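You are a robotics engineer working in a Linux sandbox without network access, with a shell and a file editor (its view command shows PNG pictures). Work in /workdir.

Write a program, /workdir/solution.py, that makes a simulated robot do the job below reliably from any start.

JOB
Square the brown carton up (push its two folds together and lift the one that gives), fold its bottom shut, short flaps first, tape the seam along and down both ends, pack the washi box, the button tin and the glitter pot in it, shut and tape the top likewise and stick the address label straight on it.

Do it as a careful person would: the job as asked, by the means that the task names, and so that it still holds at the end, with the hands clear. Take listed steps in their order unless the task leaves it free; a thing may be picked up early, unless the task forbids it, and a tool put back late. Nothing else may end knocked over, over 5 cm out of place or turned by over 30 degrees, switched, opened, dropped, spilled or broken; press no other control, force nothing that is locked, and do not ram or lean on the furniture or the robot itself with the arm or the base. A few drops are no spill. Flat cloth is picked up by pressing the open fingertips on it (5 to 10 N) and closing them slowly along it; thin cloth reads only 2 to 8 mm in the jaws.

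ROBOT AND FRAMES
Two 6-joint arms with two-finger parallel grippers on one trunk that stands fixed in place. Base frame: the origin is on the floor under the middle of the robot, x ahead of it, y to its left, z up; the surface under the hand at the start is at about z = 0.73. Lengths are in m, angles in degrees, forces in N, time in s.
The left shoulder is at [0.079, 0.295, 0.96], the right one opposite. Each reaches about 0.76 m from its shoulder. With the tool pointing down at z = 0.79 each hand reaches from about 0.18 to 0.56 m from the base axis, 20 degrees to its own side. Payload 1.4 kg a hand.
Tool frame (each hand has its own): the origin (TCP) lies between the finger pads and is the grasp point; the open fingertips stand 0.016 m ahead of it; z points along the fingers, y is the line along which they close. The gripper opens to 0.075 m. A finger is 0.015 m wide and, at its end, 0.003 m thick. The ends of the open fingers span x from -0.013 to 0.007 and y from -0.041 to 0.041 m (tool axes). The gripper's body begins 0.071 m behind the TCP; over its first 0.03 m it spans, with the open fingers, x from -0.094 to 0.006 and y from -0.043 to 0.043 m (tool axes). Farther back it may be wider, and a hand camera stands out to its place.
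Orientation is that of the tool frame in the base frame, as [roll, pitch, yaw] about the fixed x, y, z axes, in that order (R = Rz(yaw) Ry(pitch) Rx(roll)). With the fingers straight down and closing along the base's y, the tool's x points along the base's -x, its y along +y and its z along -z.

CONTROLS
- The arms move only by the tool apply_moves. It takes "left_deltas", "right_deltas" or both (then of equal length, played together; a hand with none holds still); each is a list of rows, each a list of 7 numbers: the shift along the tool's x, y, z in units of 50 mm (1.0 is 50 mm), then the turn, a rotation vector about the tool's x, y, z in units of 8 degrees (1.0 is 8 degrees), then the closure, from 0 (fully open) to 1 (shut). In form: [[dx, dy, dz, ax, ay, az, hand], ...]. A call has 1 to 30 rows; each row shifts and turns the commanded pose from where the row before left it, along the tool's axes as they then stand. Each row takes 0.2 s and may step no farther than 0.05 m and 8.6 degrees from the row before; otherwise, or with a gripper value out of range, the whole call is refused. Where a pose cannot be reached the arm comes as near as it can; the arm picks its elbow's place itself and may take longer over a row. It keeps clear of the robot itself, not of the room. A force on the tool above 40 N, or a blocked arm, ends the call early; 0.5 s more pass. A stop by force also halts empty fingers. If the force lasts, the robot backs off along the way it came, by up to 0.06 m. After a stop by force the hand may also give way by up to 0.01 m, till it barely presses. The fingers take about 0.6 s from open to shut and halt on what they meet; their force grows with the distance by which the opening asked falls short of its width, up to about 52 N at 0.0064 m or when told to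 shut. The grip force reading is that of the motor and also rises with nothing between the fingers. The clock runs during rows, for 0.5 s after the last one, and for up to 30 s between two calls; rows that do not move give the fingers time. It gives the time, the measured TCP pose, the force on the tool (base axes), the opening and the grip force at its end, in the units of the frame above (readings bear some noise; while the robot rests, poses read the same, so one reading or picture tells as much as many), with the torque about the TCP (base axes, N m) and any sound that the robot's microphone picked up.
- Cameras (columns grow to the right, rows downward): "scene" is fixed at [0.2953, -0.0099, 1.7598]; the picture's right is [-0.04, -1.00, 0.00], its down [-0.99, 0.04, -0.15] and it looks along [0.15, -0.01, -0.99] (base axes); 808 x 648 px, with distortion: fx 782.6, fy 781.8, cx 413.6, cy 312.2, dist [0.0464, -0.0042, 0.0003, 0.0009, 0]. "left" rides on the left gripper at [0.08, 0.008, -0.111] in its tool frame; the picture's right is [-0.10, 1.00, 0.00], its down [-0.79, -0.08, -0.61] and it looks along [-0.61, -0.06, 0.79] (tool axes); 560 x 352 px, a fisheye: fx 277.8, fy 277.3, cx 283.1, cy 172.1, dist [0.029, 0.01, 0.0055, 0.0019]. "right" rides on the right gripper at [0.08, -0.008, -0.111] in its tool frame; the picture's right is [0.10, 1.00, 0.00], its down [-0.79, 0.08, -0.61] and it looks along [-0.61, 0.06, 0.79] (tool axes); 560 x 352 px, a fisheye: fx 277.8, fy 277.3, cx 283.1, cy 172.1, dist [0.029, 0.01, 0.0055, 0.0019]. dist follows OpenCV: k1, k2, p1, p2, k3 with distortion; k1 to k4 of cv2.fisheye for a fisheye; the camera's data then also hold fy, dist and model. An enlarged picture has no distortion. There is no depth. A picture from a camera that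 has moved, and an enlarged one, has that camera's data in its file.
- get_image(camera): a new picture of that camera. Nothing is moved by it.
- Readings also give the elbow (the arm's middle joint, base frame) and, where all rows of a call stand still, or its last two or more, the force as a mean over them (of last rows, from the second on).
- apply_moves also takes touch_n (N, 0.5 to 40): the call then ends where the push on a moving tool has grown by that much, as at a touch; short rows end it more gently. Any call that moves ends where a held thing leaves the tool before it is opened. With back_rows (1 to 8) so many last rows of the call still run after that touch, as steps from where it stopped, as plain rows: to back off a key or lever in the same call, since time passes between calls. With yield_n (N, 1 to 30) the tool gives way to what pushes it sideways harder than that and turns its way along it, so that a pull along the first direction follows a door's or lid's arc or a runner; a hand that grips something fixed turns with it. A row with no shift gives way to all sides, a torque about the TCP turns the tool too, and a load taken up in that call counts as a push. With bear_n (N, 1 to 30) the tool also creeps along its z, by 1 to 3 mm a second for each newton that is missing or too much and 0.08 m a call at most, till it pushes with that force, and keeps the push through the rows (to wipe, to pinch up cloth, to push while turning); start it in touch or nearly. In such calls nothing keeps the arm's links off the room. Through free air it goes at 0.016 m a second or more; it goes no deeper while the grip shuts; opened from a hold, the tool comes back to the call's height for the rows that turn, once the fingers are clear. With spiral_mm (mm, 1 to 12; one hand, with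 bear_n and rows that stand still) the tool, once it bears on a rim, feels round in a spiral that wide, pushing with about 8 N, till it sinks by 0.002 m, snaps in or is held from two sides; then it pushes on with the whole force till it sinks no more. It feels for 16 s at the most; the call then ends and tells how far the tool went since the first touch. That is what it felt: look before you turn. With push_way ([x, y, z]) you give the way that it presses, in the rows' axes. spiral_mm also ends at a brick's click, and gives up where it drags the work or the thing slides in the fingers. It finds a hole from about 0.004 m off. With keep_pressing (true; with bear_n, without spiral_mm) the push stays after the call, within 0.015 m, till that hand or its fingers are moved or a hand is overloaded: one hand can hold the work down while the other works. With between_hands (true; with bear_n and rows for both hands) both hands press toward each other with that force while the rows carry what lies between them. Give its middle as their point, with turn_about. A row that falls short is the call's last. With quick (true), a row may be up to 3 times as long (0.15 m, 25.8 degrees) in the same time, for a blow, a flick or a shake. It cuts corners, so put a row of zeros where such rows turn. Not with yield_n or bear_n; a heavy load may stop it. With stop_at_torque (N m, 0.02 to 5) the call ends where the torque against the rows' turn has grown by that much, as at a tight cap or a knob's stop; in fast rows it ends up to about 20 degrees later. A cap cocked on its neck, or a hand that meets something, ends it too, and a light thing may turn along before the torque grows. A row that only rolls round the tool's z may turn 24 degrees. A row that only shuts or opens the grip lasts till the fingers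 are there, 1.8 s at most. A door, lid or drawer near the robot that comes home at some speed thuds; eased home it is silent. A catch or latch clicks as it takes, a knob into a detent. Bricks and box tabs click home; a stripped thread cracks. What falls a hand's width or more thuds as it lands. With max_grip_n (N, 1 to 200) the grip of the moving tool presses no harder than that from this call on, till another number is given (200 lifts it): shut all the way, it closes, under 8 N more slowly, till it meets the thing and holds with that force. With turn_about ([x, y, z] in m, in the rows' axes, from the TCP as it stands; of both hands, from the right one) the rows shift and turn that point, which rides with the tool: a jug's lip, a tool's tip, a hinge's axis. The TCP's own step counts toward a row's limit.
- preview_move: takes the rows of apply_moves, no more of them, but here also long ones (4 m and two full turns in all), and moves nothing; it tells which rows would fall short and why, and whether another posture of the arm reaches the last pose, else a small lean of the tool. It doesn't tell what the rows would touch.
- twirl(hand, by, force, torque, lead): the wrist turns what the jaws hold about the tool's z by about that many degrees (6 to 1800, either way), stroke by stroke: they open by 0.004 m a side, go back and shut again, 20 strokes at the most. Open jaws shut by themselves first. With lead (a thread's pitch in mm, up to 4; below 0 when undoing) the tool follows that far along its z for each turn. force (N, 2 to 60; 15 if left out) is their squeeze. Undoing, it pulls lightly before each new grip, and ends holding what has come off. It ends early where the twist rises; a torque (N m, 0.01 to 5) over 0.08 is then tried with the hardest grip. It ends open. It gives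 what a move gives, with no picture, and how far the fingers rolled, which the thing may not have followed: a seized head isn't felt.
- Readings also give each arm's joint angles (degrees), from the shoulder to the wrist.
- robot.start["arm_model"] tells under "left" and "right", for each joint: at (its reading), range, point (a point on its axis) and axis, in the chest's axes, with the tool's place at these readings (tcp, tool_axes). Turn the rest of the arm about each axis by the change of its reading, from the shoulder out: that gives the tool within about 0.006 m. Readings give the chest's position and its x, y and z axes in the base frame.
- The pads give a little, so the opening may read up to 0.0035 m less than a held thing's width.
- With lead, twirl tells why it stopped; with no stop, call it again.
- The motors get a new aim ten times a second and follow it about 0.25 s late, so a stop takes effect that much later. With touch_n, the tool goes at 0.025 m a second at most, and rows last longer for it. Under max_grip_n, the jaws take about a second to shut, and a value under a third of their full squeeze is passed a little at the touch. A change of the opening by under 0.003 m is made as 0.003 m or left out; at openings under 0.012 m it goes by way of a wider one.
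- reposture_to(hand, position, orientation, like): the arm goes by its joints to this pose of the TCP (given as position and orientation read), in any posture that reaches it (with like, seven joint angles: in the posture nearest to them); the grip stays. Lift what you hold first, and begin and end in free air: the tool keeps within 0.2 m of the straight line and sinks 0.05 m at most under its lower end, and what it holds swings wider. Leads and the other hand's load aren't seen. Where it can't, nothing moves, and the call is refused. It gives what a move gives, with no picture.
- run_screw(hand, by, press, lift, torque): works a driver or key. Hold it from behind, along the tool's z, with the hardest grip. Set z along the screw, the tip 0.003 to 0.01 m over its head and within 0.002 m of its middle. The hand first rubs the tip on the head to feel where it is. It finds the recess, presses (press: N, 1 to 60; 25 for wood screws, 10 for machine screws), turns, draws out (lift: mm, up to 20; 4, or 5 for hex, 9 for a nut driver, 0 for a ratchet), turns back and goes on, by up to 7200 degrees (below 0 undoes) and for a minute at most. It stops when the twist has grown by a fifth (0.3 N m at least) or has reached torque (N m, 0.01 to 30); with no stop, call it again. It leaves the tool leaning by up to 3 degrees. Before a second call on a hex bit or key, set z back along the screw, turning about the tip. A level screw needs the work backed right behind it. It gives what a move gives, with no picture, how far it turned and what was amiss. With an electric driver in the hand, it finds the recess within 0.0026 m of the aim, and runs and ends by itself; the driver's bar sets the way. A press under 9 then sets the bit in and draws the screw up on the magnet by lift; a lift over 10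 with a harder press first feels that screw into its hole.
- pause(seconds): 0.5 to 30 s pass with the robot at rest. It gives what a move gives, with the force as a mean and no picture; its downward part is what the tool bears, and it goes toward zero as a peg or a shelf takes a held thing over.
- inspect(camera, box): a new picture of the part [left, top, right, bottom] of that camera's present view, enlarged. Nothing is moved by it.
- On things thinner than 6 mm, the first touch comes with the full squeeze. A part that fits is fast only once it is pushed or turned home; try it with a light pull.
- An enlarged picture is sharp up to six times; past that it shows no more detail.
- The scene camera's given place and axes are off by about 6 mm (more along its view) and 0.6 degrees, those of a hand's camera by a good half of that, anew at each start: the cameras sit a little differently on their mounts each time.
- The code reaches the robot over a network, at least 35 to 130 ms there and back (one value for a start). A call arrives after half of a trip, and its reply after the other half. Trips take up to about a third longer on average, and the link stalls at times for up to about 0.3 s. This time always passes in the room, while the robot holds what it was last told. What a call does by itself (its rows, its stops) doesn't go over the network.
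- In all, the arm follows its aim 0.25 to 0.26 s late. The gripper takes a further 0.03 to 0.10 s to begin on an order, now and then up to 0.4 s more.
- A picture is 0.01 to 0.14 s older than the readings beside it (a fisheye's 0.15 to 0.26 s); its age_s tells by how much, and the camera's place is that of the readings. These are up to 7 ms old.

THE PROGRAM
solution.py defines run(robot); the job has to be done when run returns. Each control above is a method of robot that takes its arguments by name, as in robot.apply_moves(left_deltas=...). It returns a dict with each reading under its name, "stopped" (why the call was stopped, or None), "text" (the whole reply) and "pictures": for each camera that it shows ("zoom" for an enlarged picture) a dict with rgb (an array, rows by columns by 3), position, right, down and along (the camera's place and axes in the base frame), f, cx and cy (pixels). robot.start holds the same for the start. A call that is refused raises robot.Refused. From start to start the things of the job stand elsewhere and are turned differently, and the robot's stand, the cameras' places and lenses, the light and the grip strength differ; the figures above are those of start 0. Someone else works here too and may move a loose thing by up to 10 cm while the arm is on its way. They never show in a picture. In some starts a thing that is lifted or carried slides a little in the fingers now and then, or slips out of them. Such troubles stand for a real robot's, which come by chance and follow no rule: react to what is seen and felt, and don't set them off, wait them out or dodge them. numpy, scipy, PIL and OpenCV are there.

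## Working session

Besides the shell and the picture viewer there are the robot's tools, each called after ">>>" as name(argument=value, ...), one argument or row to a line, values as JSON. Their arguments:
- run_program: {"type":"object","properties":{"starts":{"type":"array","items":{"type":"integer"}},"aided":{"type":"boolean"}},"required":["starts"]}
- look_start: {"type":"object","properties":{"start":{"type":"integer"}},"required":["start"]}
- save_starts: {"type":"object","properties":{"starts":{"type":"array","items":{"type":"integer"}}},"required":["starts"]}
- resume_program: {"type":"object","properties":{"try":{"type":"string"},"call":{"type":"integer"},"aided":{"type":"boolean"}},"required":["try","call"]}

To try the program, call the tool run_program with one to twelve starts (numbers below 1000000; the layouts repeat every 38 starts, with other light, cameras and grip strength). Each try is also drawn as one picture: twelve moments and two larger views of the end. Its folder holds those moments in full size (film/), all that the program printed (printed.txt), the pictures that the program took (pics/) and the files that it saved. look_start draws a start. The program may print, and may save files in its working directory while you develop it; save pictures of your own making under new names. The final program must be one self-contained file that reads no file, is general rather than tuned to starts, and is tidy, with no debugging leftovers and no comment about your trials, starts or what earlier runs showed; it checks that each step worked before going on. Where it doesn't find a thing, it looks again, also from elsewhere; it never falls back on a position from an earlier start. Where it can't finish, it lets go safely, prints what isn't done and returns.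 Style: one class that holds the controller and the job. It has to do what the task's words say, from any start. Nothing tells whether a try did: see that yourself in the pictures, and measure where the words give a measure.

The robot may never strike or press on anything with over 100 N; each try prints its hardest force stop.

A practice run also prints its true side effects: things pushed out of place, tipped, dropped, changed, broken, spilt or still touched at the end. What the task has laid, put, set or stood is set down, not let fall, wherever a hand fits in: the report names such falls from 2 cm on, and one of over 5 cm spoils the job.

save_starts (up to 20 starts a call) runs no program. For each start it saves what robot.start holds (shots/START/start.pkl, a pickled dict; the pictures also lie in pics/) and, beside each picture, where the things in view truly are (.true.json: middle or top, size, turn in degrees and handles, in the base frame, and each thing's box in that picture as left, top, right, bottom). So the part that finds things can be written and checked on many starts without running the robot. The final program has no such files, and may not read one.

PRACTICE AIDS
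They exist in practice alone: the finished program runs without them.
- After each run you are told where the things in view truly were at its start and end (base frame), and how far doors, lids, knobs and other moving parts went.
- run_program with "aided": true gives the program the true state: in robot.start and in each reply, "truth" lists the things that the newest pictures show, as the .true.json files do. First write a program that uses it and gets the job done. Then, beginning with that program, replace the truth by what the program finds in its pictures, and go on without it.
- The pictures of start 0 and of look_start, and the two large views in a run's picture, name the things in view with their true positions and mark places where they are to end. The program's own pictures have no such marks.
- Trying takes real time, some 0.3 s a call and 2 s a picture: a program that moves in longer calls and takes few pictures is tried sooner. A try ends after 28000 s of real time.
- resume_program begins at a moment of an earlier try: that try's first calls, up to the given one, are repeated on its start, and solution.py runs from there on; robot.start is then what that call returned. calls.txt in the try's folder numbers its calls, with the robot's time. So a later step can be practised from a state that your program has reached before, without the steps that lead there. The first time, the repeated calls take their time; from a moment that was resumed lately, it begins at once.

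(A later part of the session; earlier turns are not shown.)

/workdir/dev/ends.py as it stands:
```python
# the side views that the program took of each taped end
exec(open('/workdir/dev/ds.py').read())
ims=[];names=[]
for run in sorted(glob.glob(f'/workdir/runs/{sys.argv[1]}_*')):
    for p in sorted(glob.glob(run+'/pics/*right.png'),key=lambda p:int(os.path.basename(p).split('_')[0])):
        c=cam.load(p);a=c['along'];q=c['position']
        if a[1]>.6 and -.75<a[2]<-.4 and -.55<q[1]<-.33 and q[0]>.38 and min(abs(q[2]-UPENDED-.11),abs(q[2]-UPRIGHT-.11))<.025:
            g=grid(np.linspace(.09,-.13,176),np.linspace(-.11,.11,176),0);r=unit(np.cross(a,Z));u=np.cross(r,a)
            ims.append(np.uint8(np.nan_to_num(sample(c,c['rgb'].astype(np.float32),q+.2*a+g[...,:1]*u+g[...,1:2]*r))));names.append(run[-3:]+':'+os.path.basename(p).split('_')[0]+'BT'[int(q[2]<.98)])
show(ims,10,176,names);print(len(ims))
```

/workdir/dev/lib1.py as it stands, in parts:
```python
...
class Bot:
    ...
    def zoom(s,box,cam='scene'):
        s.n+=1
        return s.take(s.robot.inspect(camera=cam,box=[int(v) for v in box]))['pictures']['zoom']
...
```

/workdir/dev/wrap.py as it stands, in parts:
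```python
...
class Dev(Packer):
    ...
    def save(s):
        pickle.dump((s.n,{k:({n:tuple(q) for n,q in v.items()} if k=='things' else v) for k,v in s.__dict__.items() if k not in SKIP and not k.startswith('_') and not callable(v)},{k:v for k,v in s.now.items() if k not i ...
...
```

>>> run_program(
  starts=[361,362,363,364,365,366,367,368,369,370],
)

```text
start 361: the program ran to its end; ended at 1423 s after 798 calls; force stops 0; side effects: none; picture: runs/171_start361/film.png
truly, at the start (base frame, m): washi box middle [0.45, 0.261, 0.75], turned -157.0 degrees; brown carton inside top [0.491, -0.195, 0.813], turned -90.0 degrees; button tin middle [0.528, 0.204, 0.752], turned -144.0 degrees; glitter pot middle [0.447, 0.165, 0.761], turned -154.0 degrees; address label middle [0.539, 0.079, 0.811], turned -154.0 degrees; brown carton left bottom flap middle [0.449, -0.165, 0.738], turned to 0.0 degrees (shut 90.0, open 0.0); brown carton front bottom flap middle [0.445, -0.195, 0.732], turned to 0.0 degrees (shut 90.0, open 0.0); brown carton left wall middle [0.534, -0.165, 0.738], turned to 2.0 degrees (shut 90.0, open 0.0); brown carton back bottom flap middle [0.445, -0.355, 0.741], turned to 0.0 degrees (shut 90.0, open 0.0); card mat middle [0.507, 0.144, 0.733], turned -154.0 degrees; label feeder middle [0.55, 0.056, 0.773], turned -154.0 degrees; brown carton left top flap middle [0.618, -0.165, 0.738], turned to 0.0 degrees (shut 90.0, open 0.0); brown carton back wall middle [0.534, -0.355, 0.741], turned to 178.0 degrees (shut 90.0, open 0.0); brown carton front top flap middle [0.622, -0.195, 0.732], turned to 0.0 degrees (shut 90.0, open 0.0)
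truly, at the end (base frame, m): brown carton middle [0.569, -0.191, 0.78], turned -76.0 degrees; glitter pot middle [0.44, -0.236, 0.754], turned 106.0 degrees; address label middle [0.518, -0.2, 0.83], turned -166.0 degrees; card mat middle [0.508, 0.145, 0.733], turned -154.0 degrees
truly, parts that move: brown carton left bottom flap turns from 90 (shut) to 0 (open) degrees: 0 at the start, 0 to 165.8 on the way, 89.7 at the end; brown carton front bottom flap turns from 90 (shut) to 0 (open) degrees: 0 at the start, -1.5 to 90.9 on the way, 90 at the end; brown carton left wall turns from 90 (shut) to 0 (open) degrees: 2 at the start, 2 to 135 on the way, 88.1 at the end; brown carton back bottom flap turns from 90 (shut) to 0 (open) degrees: 0 at the start, -14.3 to 90.7 on the way, 90 at the end; brown carton left top flap turns from 90 (shut) to 0 (open) degrees: 0 at the start, 0 to 113.8 on the way, 90 at the end; brown carton back wall turns from 90 (shut) to 0 (open) degrees: 178 at the start, 45 to 178 on the way, 91.9 at the end; brown carton front top flap turns from 90 (shut) to 0 (open) degrees: 0 at the start, -6.6 to 90.3 on the way, 90.3 at the end; brown carton back top flap turns from 90 (shut) to 0 (open) degrees: 0 at the start, -3.3 to 90.3 on the way, 90.2 at the end

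start 362: the program ran to its end; ended at 1559 s after 894 calls; force stops 0; side effects: none; picture: runs/171_start362/film.png
truly, at the start (base frame, m): brown carton middle [0.414, -0.196, 0.732], turned -73.0 degrees; washi box middle [0.435, 0.305, 0.75], turned -173.0 degrees; brown carton inside top [0.374, -0.208, 0.813], turned -73.0 degrees; button tin middle [0.494, 0.23, 0.752], turned -160.0 degrees; glitter pot middle [0.406, 0.214, 0.761], turned -170.0 degrees; address label middle [0.47, 0.107, 0.811], turned -170.0 degrees; label feeder middle [0.475, 0.081, 0.773], turned -170.0 degrees; brown carton left bottom flap middle [0.324, -0.192, 0.738], turned to 0.0 degrees (shut 90.0, open 0.0); brown carton front bottom flap middle [0.329, -0.221, 0.732], turned to 0.0 degrees (shut 90.0, open 0.0); card mat middle [0.458, 0.178, 0.733], turned -170.0 degrees; brown carton left wall middle [0.405, -0.167, 0.738], turned to 2.0 degrees (shut 90.0, open 0.0); brown carton left top flap middle [0.487, -0.143, 0.738], turned to 0.0 degrees (shut 90.0, open 0.0); brown carton front top flap middle [0.499, -0.171, 0.732], turned to 0.0 degrees (shut 90.0, open 0.0); brown carton back bottom flap middle [0.375, -0.375, 0.741], turned to 0.0 degrees (shut 90.0, open 0.0); brown carton back wall middle [0.46, -0.349, 0.741], turned to 178.0 degrees (shut 90.0, open 0.0); brown carton back top flap middle [0.545, -0.324, 0.741], turned to 0.0 degrees (shut 90.0, open 0.0)
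truly, at the end (base frame, m): brown carton middle [0.526, -0.169, 0.78], turned -75.0 degrees; glitter pot middle [0.417, -0.196, 0.758], turned 83.0 degrees; address label middle [0.481, -0.179, 0.83], turned -165.0 degrees; card mat middle [0.458, 0.178, 0.733], turned -170.0 degrees; label feeder middle [0.476, 0.081, 0.773], turned -170.0 degrees
truly, parts that move: brown carton left bottom flap turns from 90 (shut) to 0 (open) degrees: 0 at the start, 0 to 162.3 on the way, 89.7 at the end; brown carton front bottom flap turns from 90 (shut) to 0 (open) degrees: 0 at the start, 0 to 91.2 on the way, 90 at the end; brown carton left wall turns from 90 (shut) to 0 (open) degrees: 2 at the start, 2 to 135 on the way, 89.1 at the end; brown carton left top flap turns from 90 (shut) to 0 (open) degrees: 0 at the start, 0 to 115.1 on the way, 90 at the end; brown carton front top flap turns from 90 (shut) to 0 (open) degrees: 0 at the start, -2.7 to 90.3 on the way, 90.3 at the end; brown carton back bottom flap turns from 90 (shut) to 0 (open) degrees: 0 at the start, -17.4 to 91.1 on the way, 90 at the end; brown carton back wall turns from 90 (shut) to 0 (open) degrees: 178 at the start, 45 to 178 on the way, 90.9 at the end; brown carton back top flap turns from 90 (shut) to 0 (open) degrees: 0 at the start, -3 to 90.3 on the way, 90.2 at the end

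start 363: the program ran to its end; ended at 1504 s after 838 calls; force stops 0; side effects: none; picture: runs/171_start363/film.png
truly, at the start (base frame, m): brown carton middle [0.385, -0.198, 0.732], turned -71.0 degrees; washi box middle [0.514, 0.149, 0.75], turned 110.0 degrees; brown carton inside top [0.345, -0.212, 0.813], turned -71.0 degrees; button tin middle [0.453, 0.074, 0.752], turned 123.0 degrees; glitter pot middle [0.418, 0.157, 0.761], turned 113.0 degrees; address label middle [0.328, 0.07, 0.811], turned 113.0 degrees; label feeder middle [0.304, 0.06, 0.773], turned 113.0 degrees; card mat middle [0.394, 0.098, 0.733], turned 113.0 degrees; brown carton left bottom flap middle [0.295, -0.198, 0.738], turned to 0.0 degrees (shut 90.0, open 0.0); brown carton front bottom flap middle [0.301, -0.228, 0.732], turned to 0.0 degrees (shut 90.0, open 0.0); brown carton left wall middle [0.375, -0.17, 0.738], turned to 2.0 degrees (shut 90.0, open 0.0); brown carton back bottom flap middle [0.353, -0.379, 0.741], turned to 0.0 degrees (shut 90.0, open 0.0); brown carton back wall middle [0.437, -0.349, 0.741], turned to 178.0 degrees (shut 90.0, open 0.0); brown carton left top flap middle [0.455, -0.142, 0.738], turned to 0.0 degrees (shut 90.0, open 0.0); brown carton front top flap middle [0.469, -0.169, 0.732], turned to 0.0 degrees (shut 90.0, open 0.0); brown carton back top flap middle [0.521, -0.32, 0.741], turned to 0.0 degrees (shut 90.0, open 0.0)
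truly, at the end (base frame, m): brown carton middle [0.508, -0.198, 0.78], turned -81.0 degrees; glitter pot middle [0.404, -0.216, 0.758], turned 30.0 degrees; address label middle [0.396, -0.206, 0.83], turned -176.0 degrees; label feeder middle [0.304, 0.059, 0.773], turned 113.0 degrees; card mat middle [0.394, 0.097, 0.733], turned 113.0 degrees
truly, parts that move: brown carton left bottom flap turns from 90 (shut) to 0 (open) degrees: 0 at the start, 0 to 161 on the way, 89.7 at the end; brown carton front bottom flap turns from 90 (shut) to 0 (open) degrees: 0 at the start, -2.7 to 90.5 on the way, 90 at the end; brown carton left wall turns from 90 (shut) to 0 (open) degrees: 2 at the start, 2 to 135 on the way, 91.3 at the end; brown carton back bottom flap turns from 90 (shut) to 0 (open) degrees: 0 at the start, -21.3 to 90.6 on the way, 90 at the end; brown carton back wall turns from 90 (shut) to 0 (open) degrees: 178 at the start, 45 to 178 on the way, 88.7 at the end; brown carton left top flap turns from 90 (shut) to 0 (open) degrees: 0 at the start, 0 to 111.7 on the way, 90 at the end; brown carton front top flap turns from 90 (shut) to 0 (open) degrees: 0 at the start, -4.9 to 90.3 on the way, 90.2 at the end; brown carton back top flap turns from 90 (shut) to 0 (open) degrees: 0 at the start, -3.9 to 90.3 on the way, 90.3 at the end

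start 364: the program ran to its end; ended at 1041 s after 587 calls; force stops 1, the hardest at 46 N; side effects: swap carton front top is still touched; picture: runs/171_start364/film.png
truly, at the start (base frame, m): brown carton middle [0.484, -0.094, 0.732], turned -91.0 degrees; washi box middle [0.571, 0.227, 0.75], turned -108.0 degrees; brown carton inside top [0.442, -0.094, 0.813], turned -91.0 degrees; button tin middle [0.664, 0.248, 0.752], turned -95.0 degrees; glitter pot middle [0.641, 0.161, 0.761], turned -105.0 degrees; address label middle [0.766, 0.174, 0.811], turned -105.0 degrees; brown carton front bottom flap middle [0.395, -0.093, 0.732], turned to 0.0 degrees (shut 90.0, open 0.0); brown carton left bottom flap middle [0.4, -0.063, 0.738], turned to 0.0 degrees (shut 90.0, open 0.0); brown carton back bottom flap middle [0.393, -0.253, 0.741], turned to 0.0 degrees (shut 90.0, open 0.0); brown carton left wall middle [0.485, -0.064, 0.738], turned to 2.0 degrees (shut 90.0, open 0.0); brown carton back wall middle [0.482, -0.254, 0.741], turned to 178.0 degrees (shut 90.0, open 0.0); brown carton left top flap middle [0.57, -0.065, 0.738], turned to 0.0 degrees (shut 90.0, open 0.0); brown carton front top flap middle [0.573, -0.095, 0.732], turned to 0.0 degrees (shut 90.0, open 0.0); brown carton back top flap middle [0.571, -0.255, 0.741], turned to 0.0 degrees (shut 90.0, open 0.0)
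truly, at the end (base frame, m): brown carton middle [0.216, -0.513, 0.72], turned 94.0 degrees; washi box middle [0.253, -0.539, 0.706], turned 93.0 degrees; glitter pot middle [0.285, -0.493, 0.73], turned 37.0 degrees; address label middle [0.766, 0.174, 0.811], turned -105.0 degrees; brown carton front top flap middle [0.182, -0.512, 0.802], turned to 8.6 degrees (shut 90.0, open 0.0); brown carton left top flap middle [0.26, -0.614, 0.837], turned to 0.2 degrees (shut 90.0, open 0.0); brown carton back top flap middle [0.322, -0.492, 0.872], turned to 0.2 degrees (shut 90.0, open 0.0); brown carton left wall middle [0.298, -0.614, 0.761], turned to 87.6 degrees (shut 90.0, open 0.0); brown carton back wall middle [0.361, -0.492, 0.792], turned to 92.4 degrees (shut 90.0, open 0.0); brown carton right wall middle [0.28, -0.391, 0.752], turned to 87.6 degrees (shut 90.0, open 0.0); brown carton front bottom flap middle [0.274, -0.509, 0.695], turned to 90.0 degrees (shut 90.0, open 0.0); brown carton left bottom flap middle [0.313, -0.573, 0.718], turned to 89.8 degrees (shut 90.0, open 0.0)
truly, parts that move: brown carton front bottom flap turns from 90 (shut) to 0 (open) degrees: 0 at the start, -2.2 to 90.5 on the way, 90 at the end; brown carton left bottom flap turns from 90 (shut) to 0 (open) degrees: 0 at the start, 0 to 165.4 on the way, 89.8 at the end; brown carton back bottom flap turns from 90 (shut) to 0 (open) degrees: 0 at the start, -20.2 to 90.4 on the way, 90.1 at the end; brown carton left wall turns from 90 (shut) to 0 (open) degrees: 2 at the start, 2 to 135 on the way, 87.6 at the end; brown carton back wall turns from 90 (shut) to 0 (open) degrees: 178 at the start, 45 to 178 on the way, 92.4 at the end; brown carton left top flap turns from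 90 (shut) to 0 (open) degrees: 0 at the start, 0 to 0.4 on the way, 0.2 at the end; brown carton front top flap turns from 90 (shut) to 0 (open) degrees: 0 at the start, -3.4 to 14.5 on the way, 8.6 at the end; brown carton back top flap turns from 90 (shut) to 0 (open) degrees: 0 at the start, -1.2 to 3.4 on the way, 0.2 at the end
Stopped because the carton could not be brought into place. Not done: close top, stick label, put gun back

start 365: the program ran to its end; ended at 1604 s after 896 calls; force stops 0; side effects: none; picture: runs/171_start365/film.png
truly, at the start (base frame, m): washi box middle [0.744, 0.171, 0.75], turned 117.0 degrees; brown carton inside top [0.441, -0.195, 0.813], turned -90.0 degrees; button tin middle [0.693, 0.09, 0.752], turned 130.0 degrees; glitter pot middle [0.648, 0.167, 0.761], turned 120.0 degrees; address label middle [0.57, 0.07, 0.811], turned 120.0 degrees; label feeder middle [0.547, 0.057, 0.773], turned 120.0 degrees; brown carton left bottom flap middle [0.399, -0.165, 0.738], turned to 0.0 degrees (shut 90.0, open 0.0); brown carton front bottom flap middle [0.395, -0.195, 0.732], turned to 0.0 degrees (shut 90.0, open 0.0); brown carton left wall middle [0.484, -0.165, 0.738], turned to 2.0 degrees (shut 90.0, open 0.0); brown carton back bottom flap middle [0.395, -0.355, 0.741], turned to 0.0 degrees (shut 90.0, open 0.0); brown carton right bottom flap middle [0.399, -0.385, 0.735], turned to -0.0 degrees (shut 90.0, open 0.0); card mat middle [0.632, 0.106, 0.733], turned 120.0 degrees; brown carton back wall middle [0.484, -0.355, 0.741], turned to 178.0 degrees (shut 90.0, open 0.0); brown carton left top flap middle [0.568, -0.165, 0.738], turned to 0.0 degrees (shut 90.0, open 0.0);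 brown carton front top flap middle [0.572, -0.195, 0.732], turned to 0.0 degrees (shut 90.0, open 0.0); brown carton right wall middle [0.484, -0.385, 0.735], turned to 2.0 degrees (shut 90.0, open 0.0)
truly, at the end (base frame, m): brown carton middle [0.545, -0.21, 0.78], turned -92.0 degrees; washi box middle [0.476, -0.181, 0.751], turned -92.0 degrees; address label middle [0.44, -0.186, 0.83], turned 180.0 degrees
truly, parts that move: brown carton left bottom flap turns from 90 (shut) to 0 (open) degrees: 0 at the start, 0 to 169.9 on the way, 89.7 at the end; brown carton front bottom flap turns from 90 (shut) to 0 (open) degrees: 0 at the start, -3.5 to 90.8 on the way, 90 at the end; brown carton left wall turns from 90 (shut) to 0 (open) degrees: 2 at the start, 2 to 135 on the way, 88.4 at the end; brown carton back bottom flap turns from 90 (shut) to 0 (open) degrees: 0 at the start, -15.9 to 90.5 on the way, 90 at the end; brown carton right bottom flap turns from 90 (shut) to 0 (open) degrees: -0 at the start, -0 to 140.2 on the way, 89.7 at the end; brown carton back wall turns from 90 (shut) to 0 (open) degrees: 178 at the start, 45 to 178 on the way, 91.6 at the end; brown carton left top flap turns from 90 (shut) to 0 (open) degrees: 0 at the start, -0.5 to 117.7 on the way, 90 at the end; brown carton front top flap turns from 90 (shut) to 0 (open) degrees: 0 at the start, -2.2 to 90.3 on the way, 90.2 at the end

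start 366: the program ran to its end; ended at 2066 s after 1194 calls; force stops 0; side effects: none; picture: runs/171_start366/film.png
truly, at the start (base frame, m): brown carton middle [0.402, -0.185, 0.732], turned -92.0 degrees; washi box middle [0.672, 0.053, 0.75], turned 57.0 degrees; brown carton inside top [0.36, -0.184, 0.813], turned -92.0 degrees; button tin middle [0.576, 0.057, 0.752], turned 70.0 degrees; glitter pot middle [0.621, 0.135, 0.761], turned 60.0 degrees; address label middle [0.497, 0.155, 0.811], turned 60.0 degrees; label feeder middle [0.475, 0.168, 0.773], turned 60.0 degrees; brown carton left bottom flap middle [0.318, -0.152, 0.738], turned to 0.0 degrees (shut 90.0, open 0.0); brown carton front bottom flap middle [0.313, -0.182, 0.732], turned to 0.0 degrees (shut 90.0, open 0.0); brown carton left wall middle [0.403, -0.155, 0.738], turned to 2.0 degrees (shut 90.0, open 0.0); brown carton back bottom flap middle [0.308, -0.342, 0.741], turned to 0.0 degrees (shut 90.0, open 0.0); brown carton back wall middle [0.396, -0.345, 0.741], turned to 178.0 degrees (shut 90.0, open 0.0); brown carton right bottom flap middle [0.31, -0.372, 0.735], turned to -0.0 degrees (shut 90.0, open 0.0); brown carton left top flap middle [0.488, -0.158, 0.738], turned to 0.0 degrees (shut 90.0, open 0.0); brown carton right wall middle [0.395, -0.375, 0.735], turned to 2.0 degrees (shut 90.0, open 0.0); brown carton front top flap middle [0.491, -0.188, 0.732], turned to 0.0 degrees (shut 90.0, open 0.0)
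truly, at the end (base frame, m): brown carton middle [0.276, -0.435, 0.78], turned 143.0 degrees; washi box middle [0.672, 0.054, 0.75], turned 57.0 degrees; brown carton inside top [0.325, -0.37, 0.738], turned 143.0 degrees; button tin middle [0.382, -0.136, 0.746], turned 160.0 degrees; glitter pot middle [0.622, 0.135, 0.761], turned 60.0 degrees; address label middle [0.498, 0.156, 0.811], turned 60.0 degrees; brown carton front top flap middle [0.277, -0.435, 0.869], turned to 0.1 degrees (shut 90.0, open 0.0); label feeder middle [0.476, 0.169, 0.773], turned 60.0 degrees; brown carton right top flap middle [0.233, -0.301, 0.865], turned to -1.6 degrees (shut 90.0, open 0.0); brown carton right wall middle [0.234, -0.302, 0.78], turned to 88.5 degrees (shut 90.0, open 0.0)
truly, parts that move: brown carton left bottom flap turns from 90 (shut) to 0 (open) degrees: 0 at the start, 0 to 161.9 on the way, 91.4 at the end; brown carton front bottom flap turns from 90 (shut) to 0 (open) degrees: 0 at the start, -1.5 to 90.6 on the way, 90.3 at the end; brown carton left wall turns from 90 (shut) to 0 (open) degrees: 2 at the start, 2 to 135 on the way, 88.5 at the end; brown carton back bottom flap turns from 90 (shut) to 0 (open) degrees: 0 at the start, -18 to 90.5 on the way, 90.3 at the end; brown carton back wall turns from 90 (shut) to 0 (open) degrees: 178 at the start, 45 to 178 on the way, 91.5 at the end; brown carton right bottom flap turns from 90 (shut) to 0 (open) degrees: -0 at the start, -0 to 155.8 on the way, 90 at the end; brown carton left top flap turns from 90 (shut) to 0 (open) degrees: 0 at the start, -1.1 to 4.6 on the way, -0.8 at the end; brown carton right wall turns from 90 (shut) to 0 (open) degrees: 2 at the start, 2 to 135 on the way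, 88.5 at the end
Stopped because the button tin is not in the carton. Not done: pack goods, close top, stick label, put gun back

start 367: the program ran to its end; ended at 1563 s after 828 calls; force stops 1, the hardest at 41 N; side effects: none; picture: runs/171_start367/film.png
truly, at the start (base frame, m): washi box middle [0.419, 0.287, 0.75], turned -134.0 degrees; brown carton inside top [0.489, -0.11, 0.813], turned -98.0 degrees; button tin middle [0.513, 0.266, 0.752], turned -121.0 degrees; glitter pot middle [0.454, 0.198, 0.761], turned -131.0 degrees; address label middle [0.572, 0.155, 0.811], turned -131.0 degrees; card mat middle [0.517, 0.203, 0.733], turned -131.0 degrees; label feeder middle [0.591, 0.138, 0.773], turned -131.0 degrees; brown carton left bottom flap middle [0.45, -0.075, 0.738], turned to 0.0 degrees (shut 90.0, open 0.0); brown carton front bottom flap middle [0.442, -0.104, 0.732], turned to 0.0 degrees (shut 90.0, open 0.0); brown carton back bottom flap middle [0.421, -0.262, 0.741], turned to 0.0 degrees (shut 90.0, open 0.0); brown carton left wall middle [0.535, -0.086, 0.738], turned to 2.0 degrees (shut 90.0, open 0.0); brown carton back wall middle [0.509, -0.275, 0.741], turned to 178.0 degrees (shut 90.0, open 0.0); brown carton left top flap middle [0.619, -0.098, 0.738], turned to 0.0 degrees (shut 90.0, open 0.0); brown carton front top flap middle [0.618, -0.128, 0.732], turned to 0.0 degrees (shut 90.0, open 0.0)
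truly, at the end (base frame, m): brown carton middle [0.523, -0.081, 0.78], turned -58.0 degrees; brown carton inside top [0.454, -0.124, 0.738], turned -58.0 degrees; glitter pot middle [0.436, -0.135, 0.758], turned -170.0 degrees; address label middle [0.493, -0.123, 0.831], turned -147.0 degrees; card mat middle [0.518, 0.202, 0.733], turned -131.0 degrees; brown carton left wall middle [0.396, -0.031, 0.78], turned to 88.1 degrees (shut 90.0, open 0.0); brown carton left top flap middle [0.419, -0.065, 0.824], turned to 90.0 degrees (shut 90.0, open 0.0); label feeder middle [0.592, 0.138, 0.773], turned -131.0 degrees
truly, parts that move: brown carton left bottom flap turns from 90 (shut) to 0 (open) degrees: 0 at the start, 0 to 166.1 on the way, 89.7 at the end; brown carton front bottom flap turns from 90 (shut) to 0 (open) degrees: 0 at the start, -1.2 to 90.6 on the way, 90 at the end; brown carton back bottom flap turns from 90 (shut) to 0 (open) degrees: 0 at the start, -21.9 to 90.5 on the way, 90 at the end; brown carton left wall turns from 90 (shut) to 0 (open) degrees: 2 at the start, 2 to 135 on the way, 88.1 at the end; brown carton back wall turns from 90 (shut) to 0 (open) degrees: 178 at the start, 45 to 178 on the way, 91.9 at the end; brown carton left top flap turns from 90 (shut) to 0 (open) degrees: 0 at the start, -0.4 to 118.1 on the way, 90 at the end; brown carton front top flap turns from 90 (shut) to 0 (open) degrees: 0 at the start, -6.5 to 90.3 on the way, 90.3 at the end; brown carton back top flap turns from 90 (shut) to 0 (open) degrees: 0 at the start, -12.5 to 90.3 on the way, 90.2 at the end

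start 368: the program ran to its end; ended at 1429 s after 772 calls; force stops 1, the hardest at 40 N; side effects: none; picture: runs/171_start368/film.png
truly, at the start (base frame, m): brown carton middle [0.465, -0.049, 0.732], turned -92.0 degrees; washi box middle [0.588, 0.405, 0.75], turned 169.0 degrees; brown carton inside top [0.423, -0.048, 0.813], turned -92.0 degrees; button tin middle [0.621, 0.315, 0.752], turned -178.0 degrees; glitter pot middle [0.532, 0.327, 0.761], turned 172.0 degrees; address label middle [0.561, 0.205, 0.811], turned 172.0 degrees; brown carton left bottom flap middle [0.381, -0.016, 0.738], turned to 0.0 degrees (shut 90.0, open 0.0); brown carton front bottom flap middle [0.376, -0.046, 0.732], turned to 0.0 degrees (shut 90.0, open 0.0); brown carton back bottom flap middle [0.371, -0.206, 0.741], turned to 0.0 degrees (shut 90.0, open 0.0); brown carton left wall middle [0.466, -0.019, 0.738], turned to 2.0 degrees (shut 90.0, open 0.0); brown carton back wall middle [0.46, -0.209, 0.741], turned to 178.0 degrees (shut 90.0, open 0.0); brown carton left top flap middle [0.55, -0.022, 0.738], turned to 0.0 degrees (shut 90.0, open 0.0); brown carton front top flap middle [0.553, -0.052, 0.732], turned to 0.0 degrees (shut 90.0, open 0.0); brown carton back top flap middle [0.548, -0.212, 0.741], turned to 0.0 degrees (shut 90.0, open 0.0); label feeder middle [0.557, 0.179, 0.773], turned 172.0 degrees
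truly, at the end (base frame, m): brown carton middle [0.541, -0.128, 0.78], turned -74.0 degrees; glitter pot middle [0.426, -0.154, 0.758], turned 96.0 degrees; address label middle [0.437, -0.167, 0.83], turned -164.0 degrees; label feeder middle [0.557, 0.179, 0.773], turned 172.0 degrees; card mat middle [0.57, 0.276, 0.733], turned 172.0 degrees
truly, parts that move: brown carton left bottom flap turns from 90 (shut) to 0 (open) degrees: 0 at the start, 0 to 164.9 on the way, 89.7 at the end; brown carton front bottom flap turns from 90 (shut) to 0 (open) degrees: 0 at the start, -4.4 to 90.6 on the way, 90 at the end; brown carton back bottom flap turns from 90 (shut) to 0 (open) degrees: 0 at the start, -20.8 to 90.4 on the way, 90 at the end; brown carton left wall turns from 90 (shut) to 0 (open) degrees: 2 at the start, 2 to 135 on the way, 87.8 at the end; brown carton back wall turns from 90 (shut) to 0 (open) degrees: 178 at the start, 45 to 178 on the way, 92.2 at the end; brown carton left top flap turns from 90 (shut) to 0 (open) degrees: 0 at the start, 0 to 112.1 on the way, 90 at the end; brown carton front top flap turns from 90 (shut) to 0 (open) degrees: 0 at the start, -1 to 90.3 on the way, 90.2 at the end; brown carton back top flap turns from 90 (shut) to 0 (open) degrees: 0 at the start, -5.2 to 90.3 on the way, 90.3 at the end

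start 369: the program ran to its end; ended at 1431 s after 797 calls; force stops 0; side effects: none; picture: runs/171_start369/film.png
truly, at the start (base frame, m): brown carton middle [0.496, -0.191, 0.732], turned -81.0 degrees; washi box middle [0.71, 0.138, 0.75], turned 107.0 degrees; brown carton inside top [0.455, -0.198, 0.813], turned -81.0 degrees; button tin middle [0.646, 0.067, 0.752], turned 120.0 degrees; glitter pot middle [0.615, 0.151, 0.761], turned 110.0 degrees; address label middle [0.521, 0.069, 0.811], turned 110.0 degrees; label feeder middle [0.496, 0.06, 0.773], turned 110.0 degrees; brown carton left bottom flap middle [0.408, -0.176, 0.738], turned to 0.0 degrees (shut 90.0, open 0.0); brown carton front bottom flap middle [0.409, -0.206, 0.732], turned to 0.0 degrees (shut 90.0, open 0.0); card mat middle [0.588, 0.093, 0.733], turned 110.0 degrees; brown carton left wall middle [0.491, -0.162, 0.738], turned to 2.0 degrees (shut 90.0, open 0.0); brown carton back bottom flap middle [0.435, -0.364, 0.741], turned to 0.0 degrees (shut 90.0, open 0.0); brown carton left top flap middle [0.575, -0.148, 0.738], turned to 0.0 degrees (shut 90.0, open 0.0); brown carton back wall middle [0.522, -0.349, 0.741], turned to 178.0 degrees (shut 90.0, open 0.0); brown carton front top flap middle [0.584, -0.177, 0.732], turned to 0.0 degrees (shut 90.0, open 0.0)
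truly, at the end (base frame, m): brown carton middle [0.547, -0.241, 0.78], turned -113.0 degrees; washi box middle [0.511, -0.179, 0.751], turned -114.0 degrees; address label middle [0.446, -0.192, 0.83], turned 156.0 degrees; label feeder middle [0.497, 0.062, 0.773], turned 110.0 degrees
truly, parts that move: brown carton left bottom flap turns from 90 (shut) to 0 (open) degrees: 0 at the start, 0 to 157.4 on the way, 89.7 at the end; brown carton front bottom flap turns from 90 (shut) to 0 (open) degrees: 0 at the start, 0 to 90.4 on the way, 90 at the end; brown carton left wall turns from 90 (shut) to 0 (open) degrees: 2 at the start, 2 to 135 on the way, 87.8 at the end; brown carton back bottom flap turns from 90 (shut) to 0 (open) degrees: 0 at the start, -21.4 to 90.3 on the way, 90 at the end; brown carton left top flap turns from 90 (shut) to 0 (open) degrees: 0 at the start, -1.7 to 120.2 on the way, 90 at the end; brown carton back wall turns from 90 (shut) to 0 (open) degrees: 178 at the start, 45 to 178 on the way, 92.2 at the end; brown carton front top flap turns from 90 (shut) to 0 (open) degrees: 0 at the start, -5.1 to 90.3 on the way, 90.2 at the end; brown carton back top flap turns from 90 (shut) to 0 (open) degrees: 0 at the start, -4.2 to 90.3 on the way, 90.2 at the end

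start 370: the program ran to its end; ended at 1778 s after 983 calls; force stops 1, the hardest at 40 N; side effects: none; picture: runs/171_start370/film.png
truly, at the start (base frame, m): brown carton middle [0.471, -0.135, 0.732], turned -67.0 degrees; washi box middle [0.658, 0.101, 0.75], turned 71.0 degrees; brown carton inside top [0.432, -0.151, 0.813], turned -67.0 degrees; button tin middle [0.564, 0.081, 0.752], turned 84.0 degrees; glitter pot middle [0.588, 0.167, 0.761], turned 74.0 degrees; address label middle [0.464, 0.155, 0.811], turned 74.0 degrees; brown carton left bottom flap middle [0.381, -0.14, 0.738], turned to 0.0 degrees (shut 90.0, open 0.0); brown carton front bottom flap middle [0.389, -0.169, 0.732], turned to 0.0 degrees (shut 90.0, open 0.0); brown carton left wall middle [0.459, -0.107, 0.738], turned to 2.0 degrees (shut 90.0, open 0.0); label feeder middle [0.439, 0.163, 0.773], turned 74.0 degrees; brown carton back bottom flap middle [0.45, -0.317, 0.741], turned to 0.0 degrees (shut 90.0, open 0.0); brown carton left top flap middle [0.538, -0.074, 0.738], turned to 0.0 degrees (shut 90.0, open 0.0); brown carton back wall middle [0.532, -0.282, 0.741], turned to 178.0 degrees (shut 90.0, open 0.0); brown carton front top flap middle [0.553, -0.101, 0.732], turned to 0.0 degrees (shut 90.0, open 0.0); card mat middle [0.533, 0.136, 0.733], turned 74.0 degrees; brown carton back top flap middle [0.614, -0.248, 0.741], turned to 0.0 degrees (shut 90.0, open 0.0)
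truly, at the end (base frame, m): brown carton middle [0.52, -0.12, 0.78], turned -71.0 degrees; washi box middle [0.453, -0.115, 0.751], turned 106.0 degrees; brown carton inside top [0.443, -0.147, 0.738], turned -71.0 degrees; glitter pot middle [0.401, -0.165, 0.759], turned 113.0 degrees; address label middle [0.415, -0.165, 0.831], turned 18.0 degrees; label feeder middle [0.439, 0.163, 0.773], turned 74.0 degrees; card mat middle [0.533, 0.136, 0.733], turned 74.0 degrees; brown carton left wall middle [0.405, -0.04, 0.78], turned to 91.2 degrees (shut 90.0, open 0.0)
truly, parts that move: brown carton left bottom flap turns from 90 (shut) to 0 (open) degrees: 0 at the start, 0 to 157.7 on the way, 89.7 at the end; brown carton front bottom flap turns from 90 (shut) to 0 (open) degrees: 0 at the start, 0 to 90.6 on the way, 90 at the end; brown carton left wall turns from 90 (shut) to 0 (open) degrees: 2 at the start, 2 to 135 on the way, 91.2 at the end; brown carton back bottom flap turns from 90 (shut) to 0 (open) degrees: 0 at the start, -19.6 to 90.5 on the way, 90 at the end; brown carton left top flap turns from 90 (shut) to 0 (open) degrees: 0 at the start, 0 to 115.9 on the way, 89.9 at the end; brown carton back wall turns from 90 (shut) to 0 (open) degrees: 178 at the start, 45 to 178 on the way, 88.8 at the end; brown carton front top flap turns from 90 (shut) to 0 (open) degrees: 0 at the start, -8.9 to 90.3 on the way, 90.1 at the end; brown carton back top flap turns from 90 (shut) to 0 (open) degrees: 0 at the start, -1.4 to 90.3 on the way, 90.2 at the end
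```

```bash
cd /workdir; cmp solution.py tmp/final_171.py && echo same; timeout 40 python3 dev/ends.py 171; python3 - <<'E'
from PIL import Image,ImageDraw
import glob,json
W=Image.new('RGB',(1800,1000))
def Z(s): return sorted(glob.glob(f'/workdir/runs/171_start{s}/pics/*zoom.png'),key=lambda f:int(f.split('/')[-1].split('_')[0]))
n=lambda f:int(f.split('/')[-1].split('_')[0])
a=Z(364);b=Z(366);print([n(f) for f in a[-24:]]);print([n(f) for f in b])
sel=a[-22:-4]+[f for f in b if n(f)>330][:27]
for i,f in enumerate(sel):
    im=Image.open(f).convert('RGB').resize((200,200));ImageDraw.Draw(im).text((4,4),f'{f.split("/")[-3][-3:]} {n(f)}',fill='blue');W.paste(im,(200*(i%9),200*(i//9)))
W.save('/workdir/tmp/n.png')
E
```

```text
same
47
[483, 484, 485, 504, 511, 512, 534, 535, 541, 542, 551, 552, 553, 563, 575, 576, 577, 587, 596, 605, 615, 624, 633, 643]
[3, 4, 6, 9, 13, 15, 17, 18, 20, 21, 52, 106, 107, 120, 133, 143, 152, 166, 175, 184, 191, 201, 240, 313, 322, 362, 374, 382, 422, 435, 443, 452, 458, 467, 507, 513, 524, 525, 526, 527, 528, 529, 530, 548, 558, 563, 596, 597, 603, 609, 641, 642, 648, 653, 667, 668, 674, 679, 711, 712, 713, 746, 747, 748, 780, 781, 782, 814, 815, 816, 847, 848, 849, 881, 882, 883, 915, 916, 917, 949, 950, 951, 982, 983, 984, 1014, 1015, 1016, 1045, 1046, 1047, 1069, 1070, 1071, 1100, 1101, 1102, 1132, 1133, 1134, 1163, 1164, 1165, 1195, 1196, 1197, 1226, 1227, 1228, 1242, 1243, 1244]
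```

View /workdir/tmp/n.png

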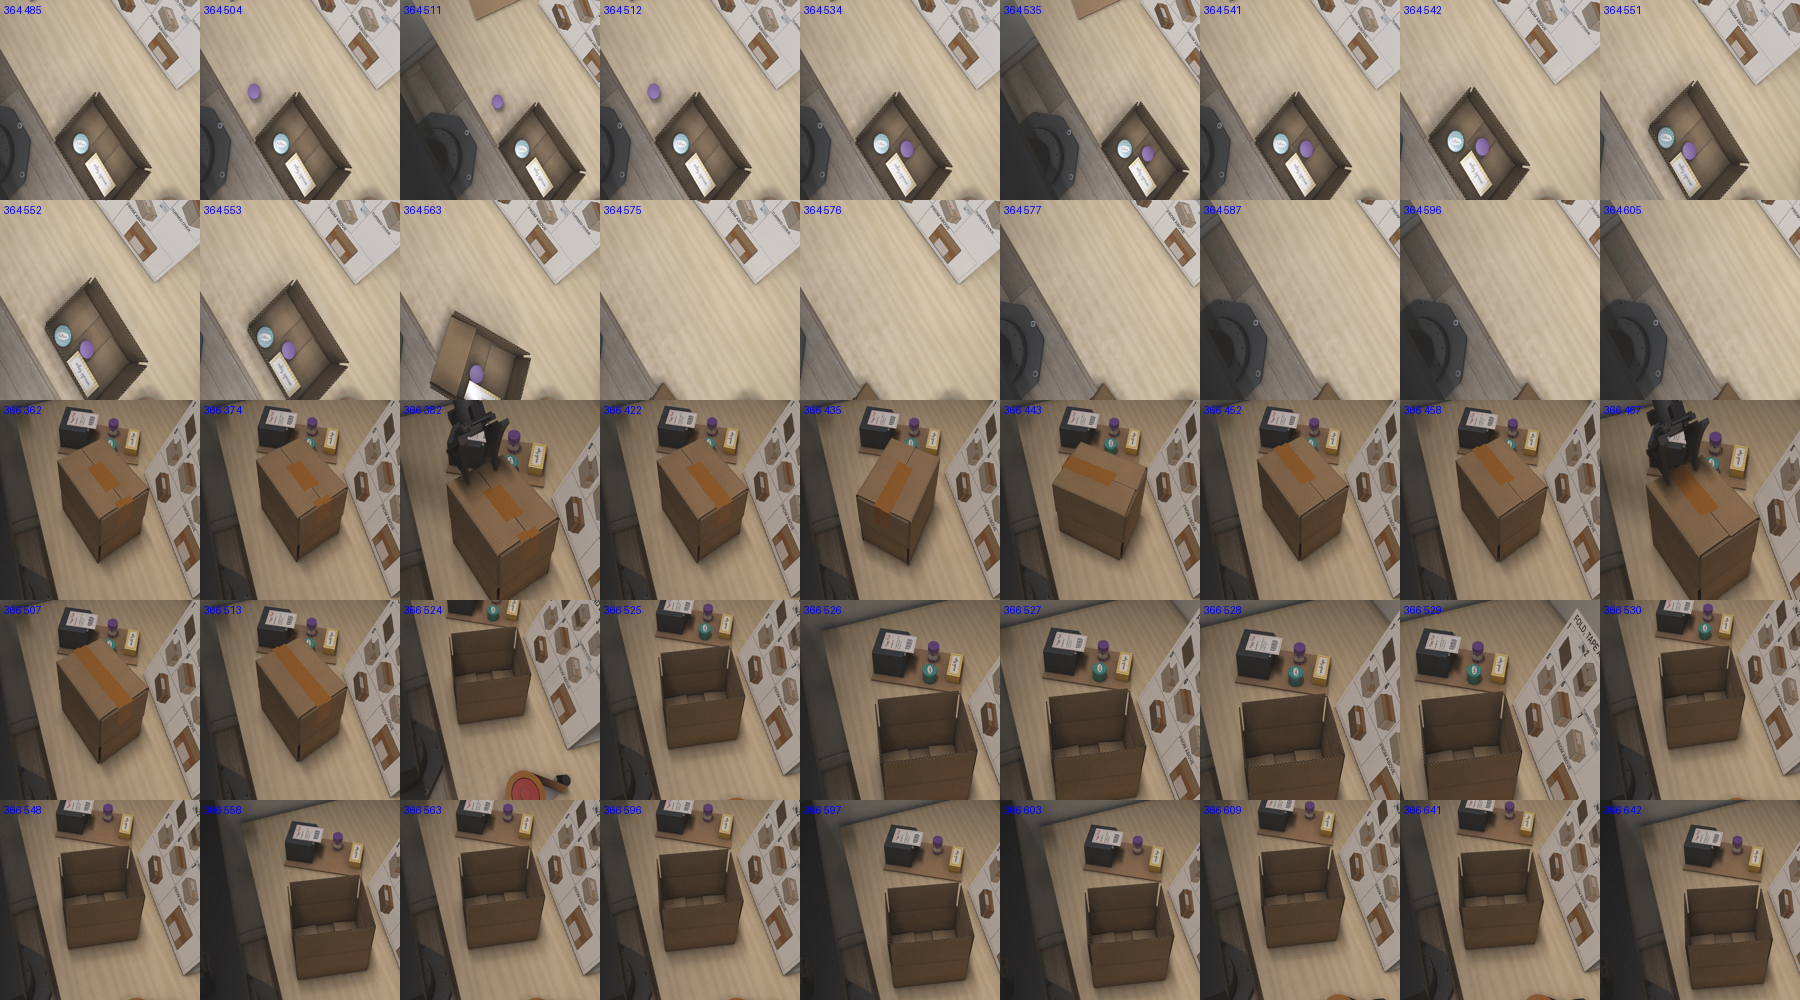

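View /workdir/tmp/m.png

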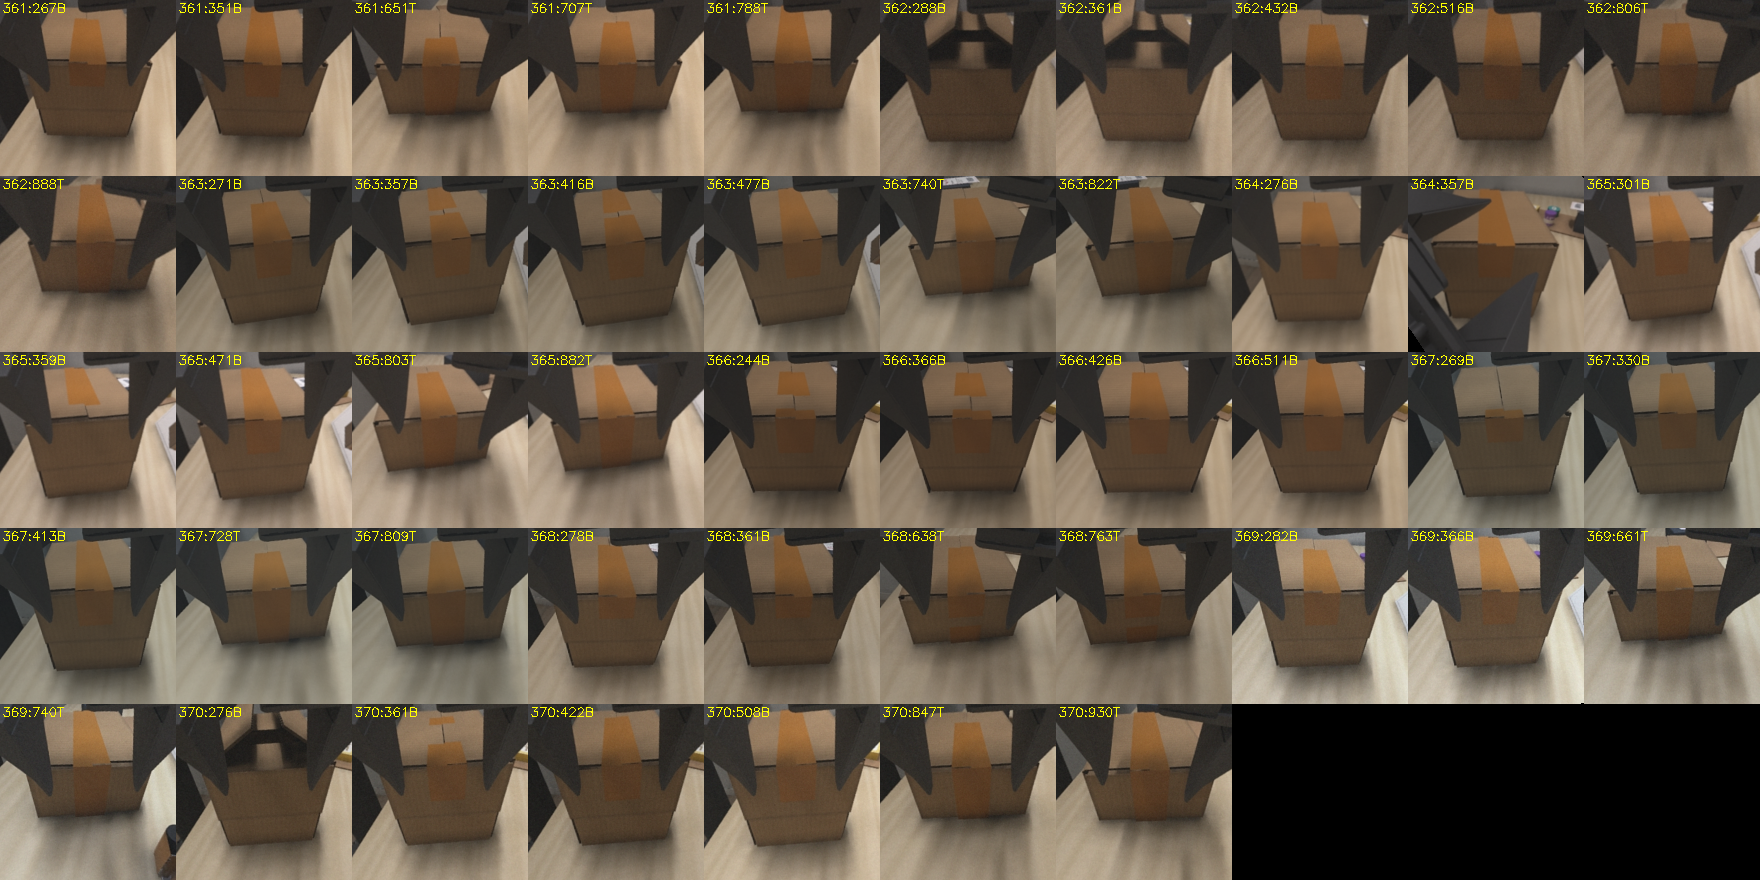

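View /workdir/runs/171_start366/film.png

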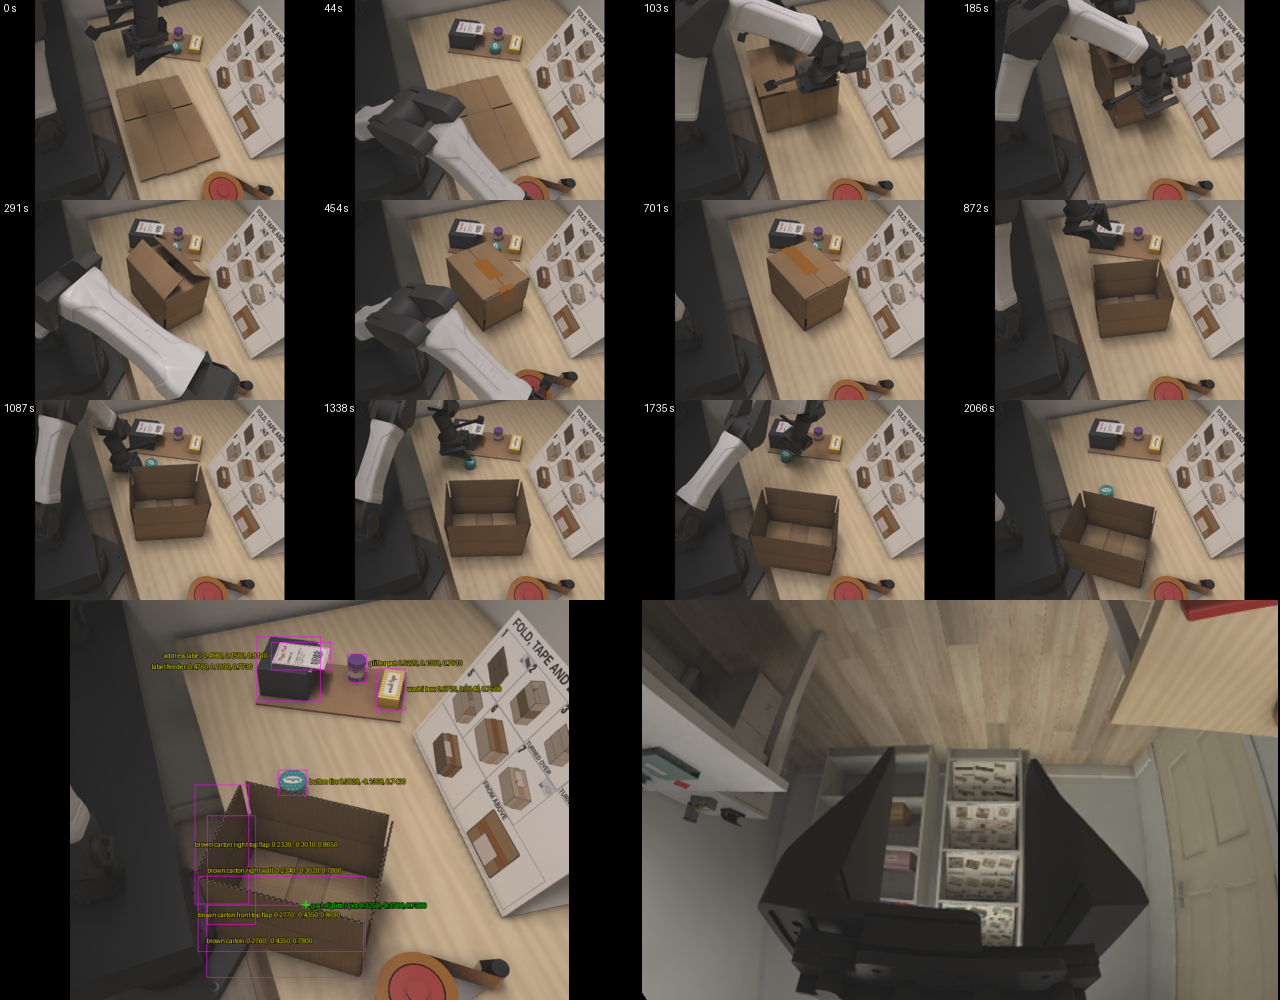

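```bash
cd /workdir && cmp solution.py tmp/final_171.py && echo same && python3 -c "import ast;ast.parse(open('solution.py').read());print('parses')" && wc -l solution.py
```

```text
same
parses
2012 solution.py
```

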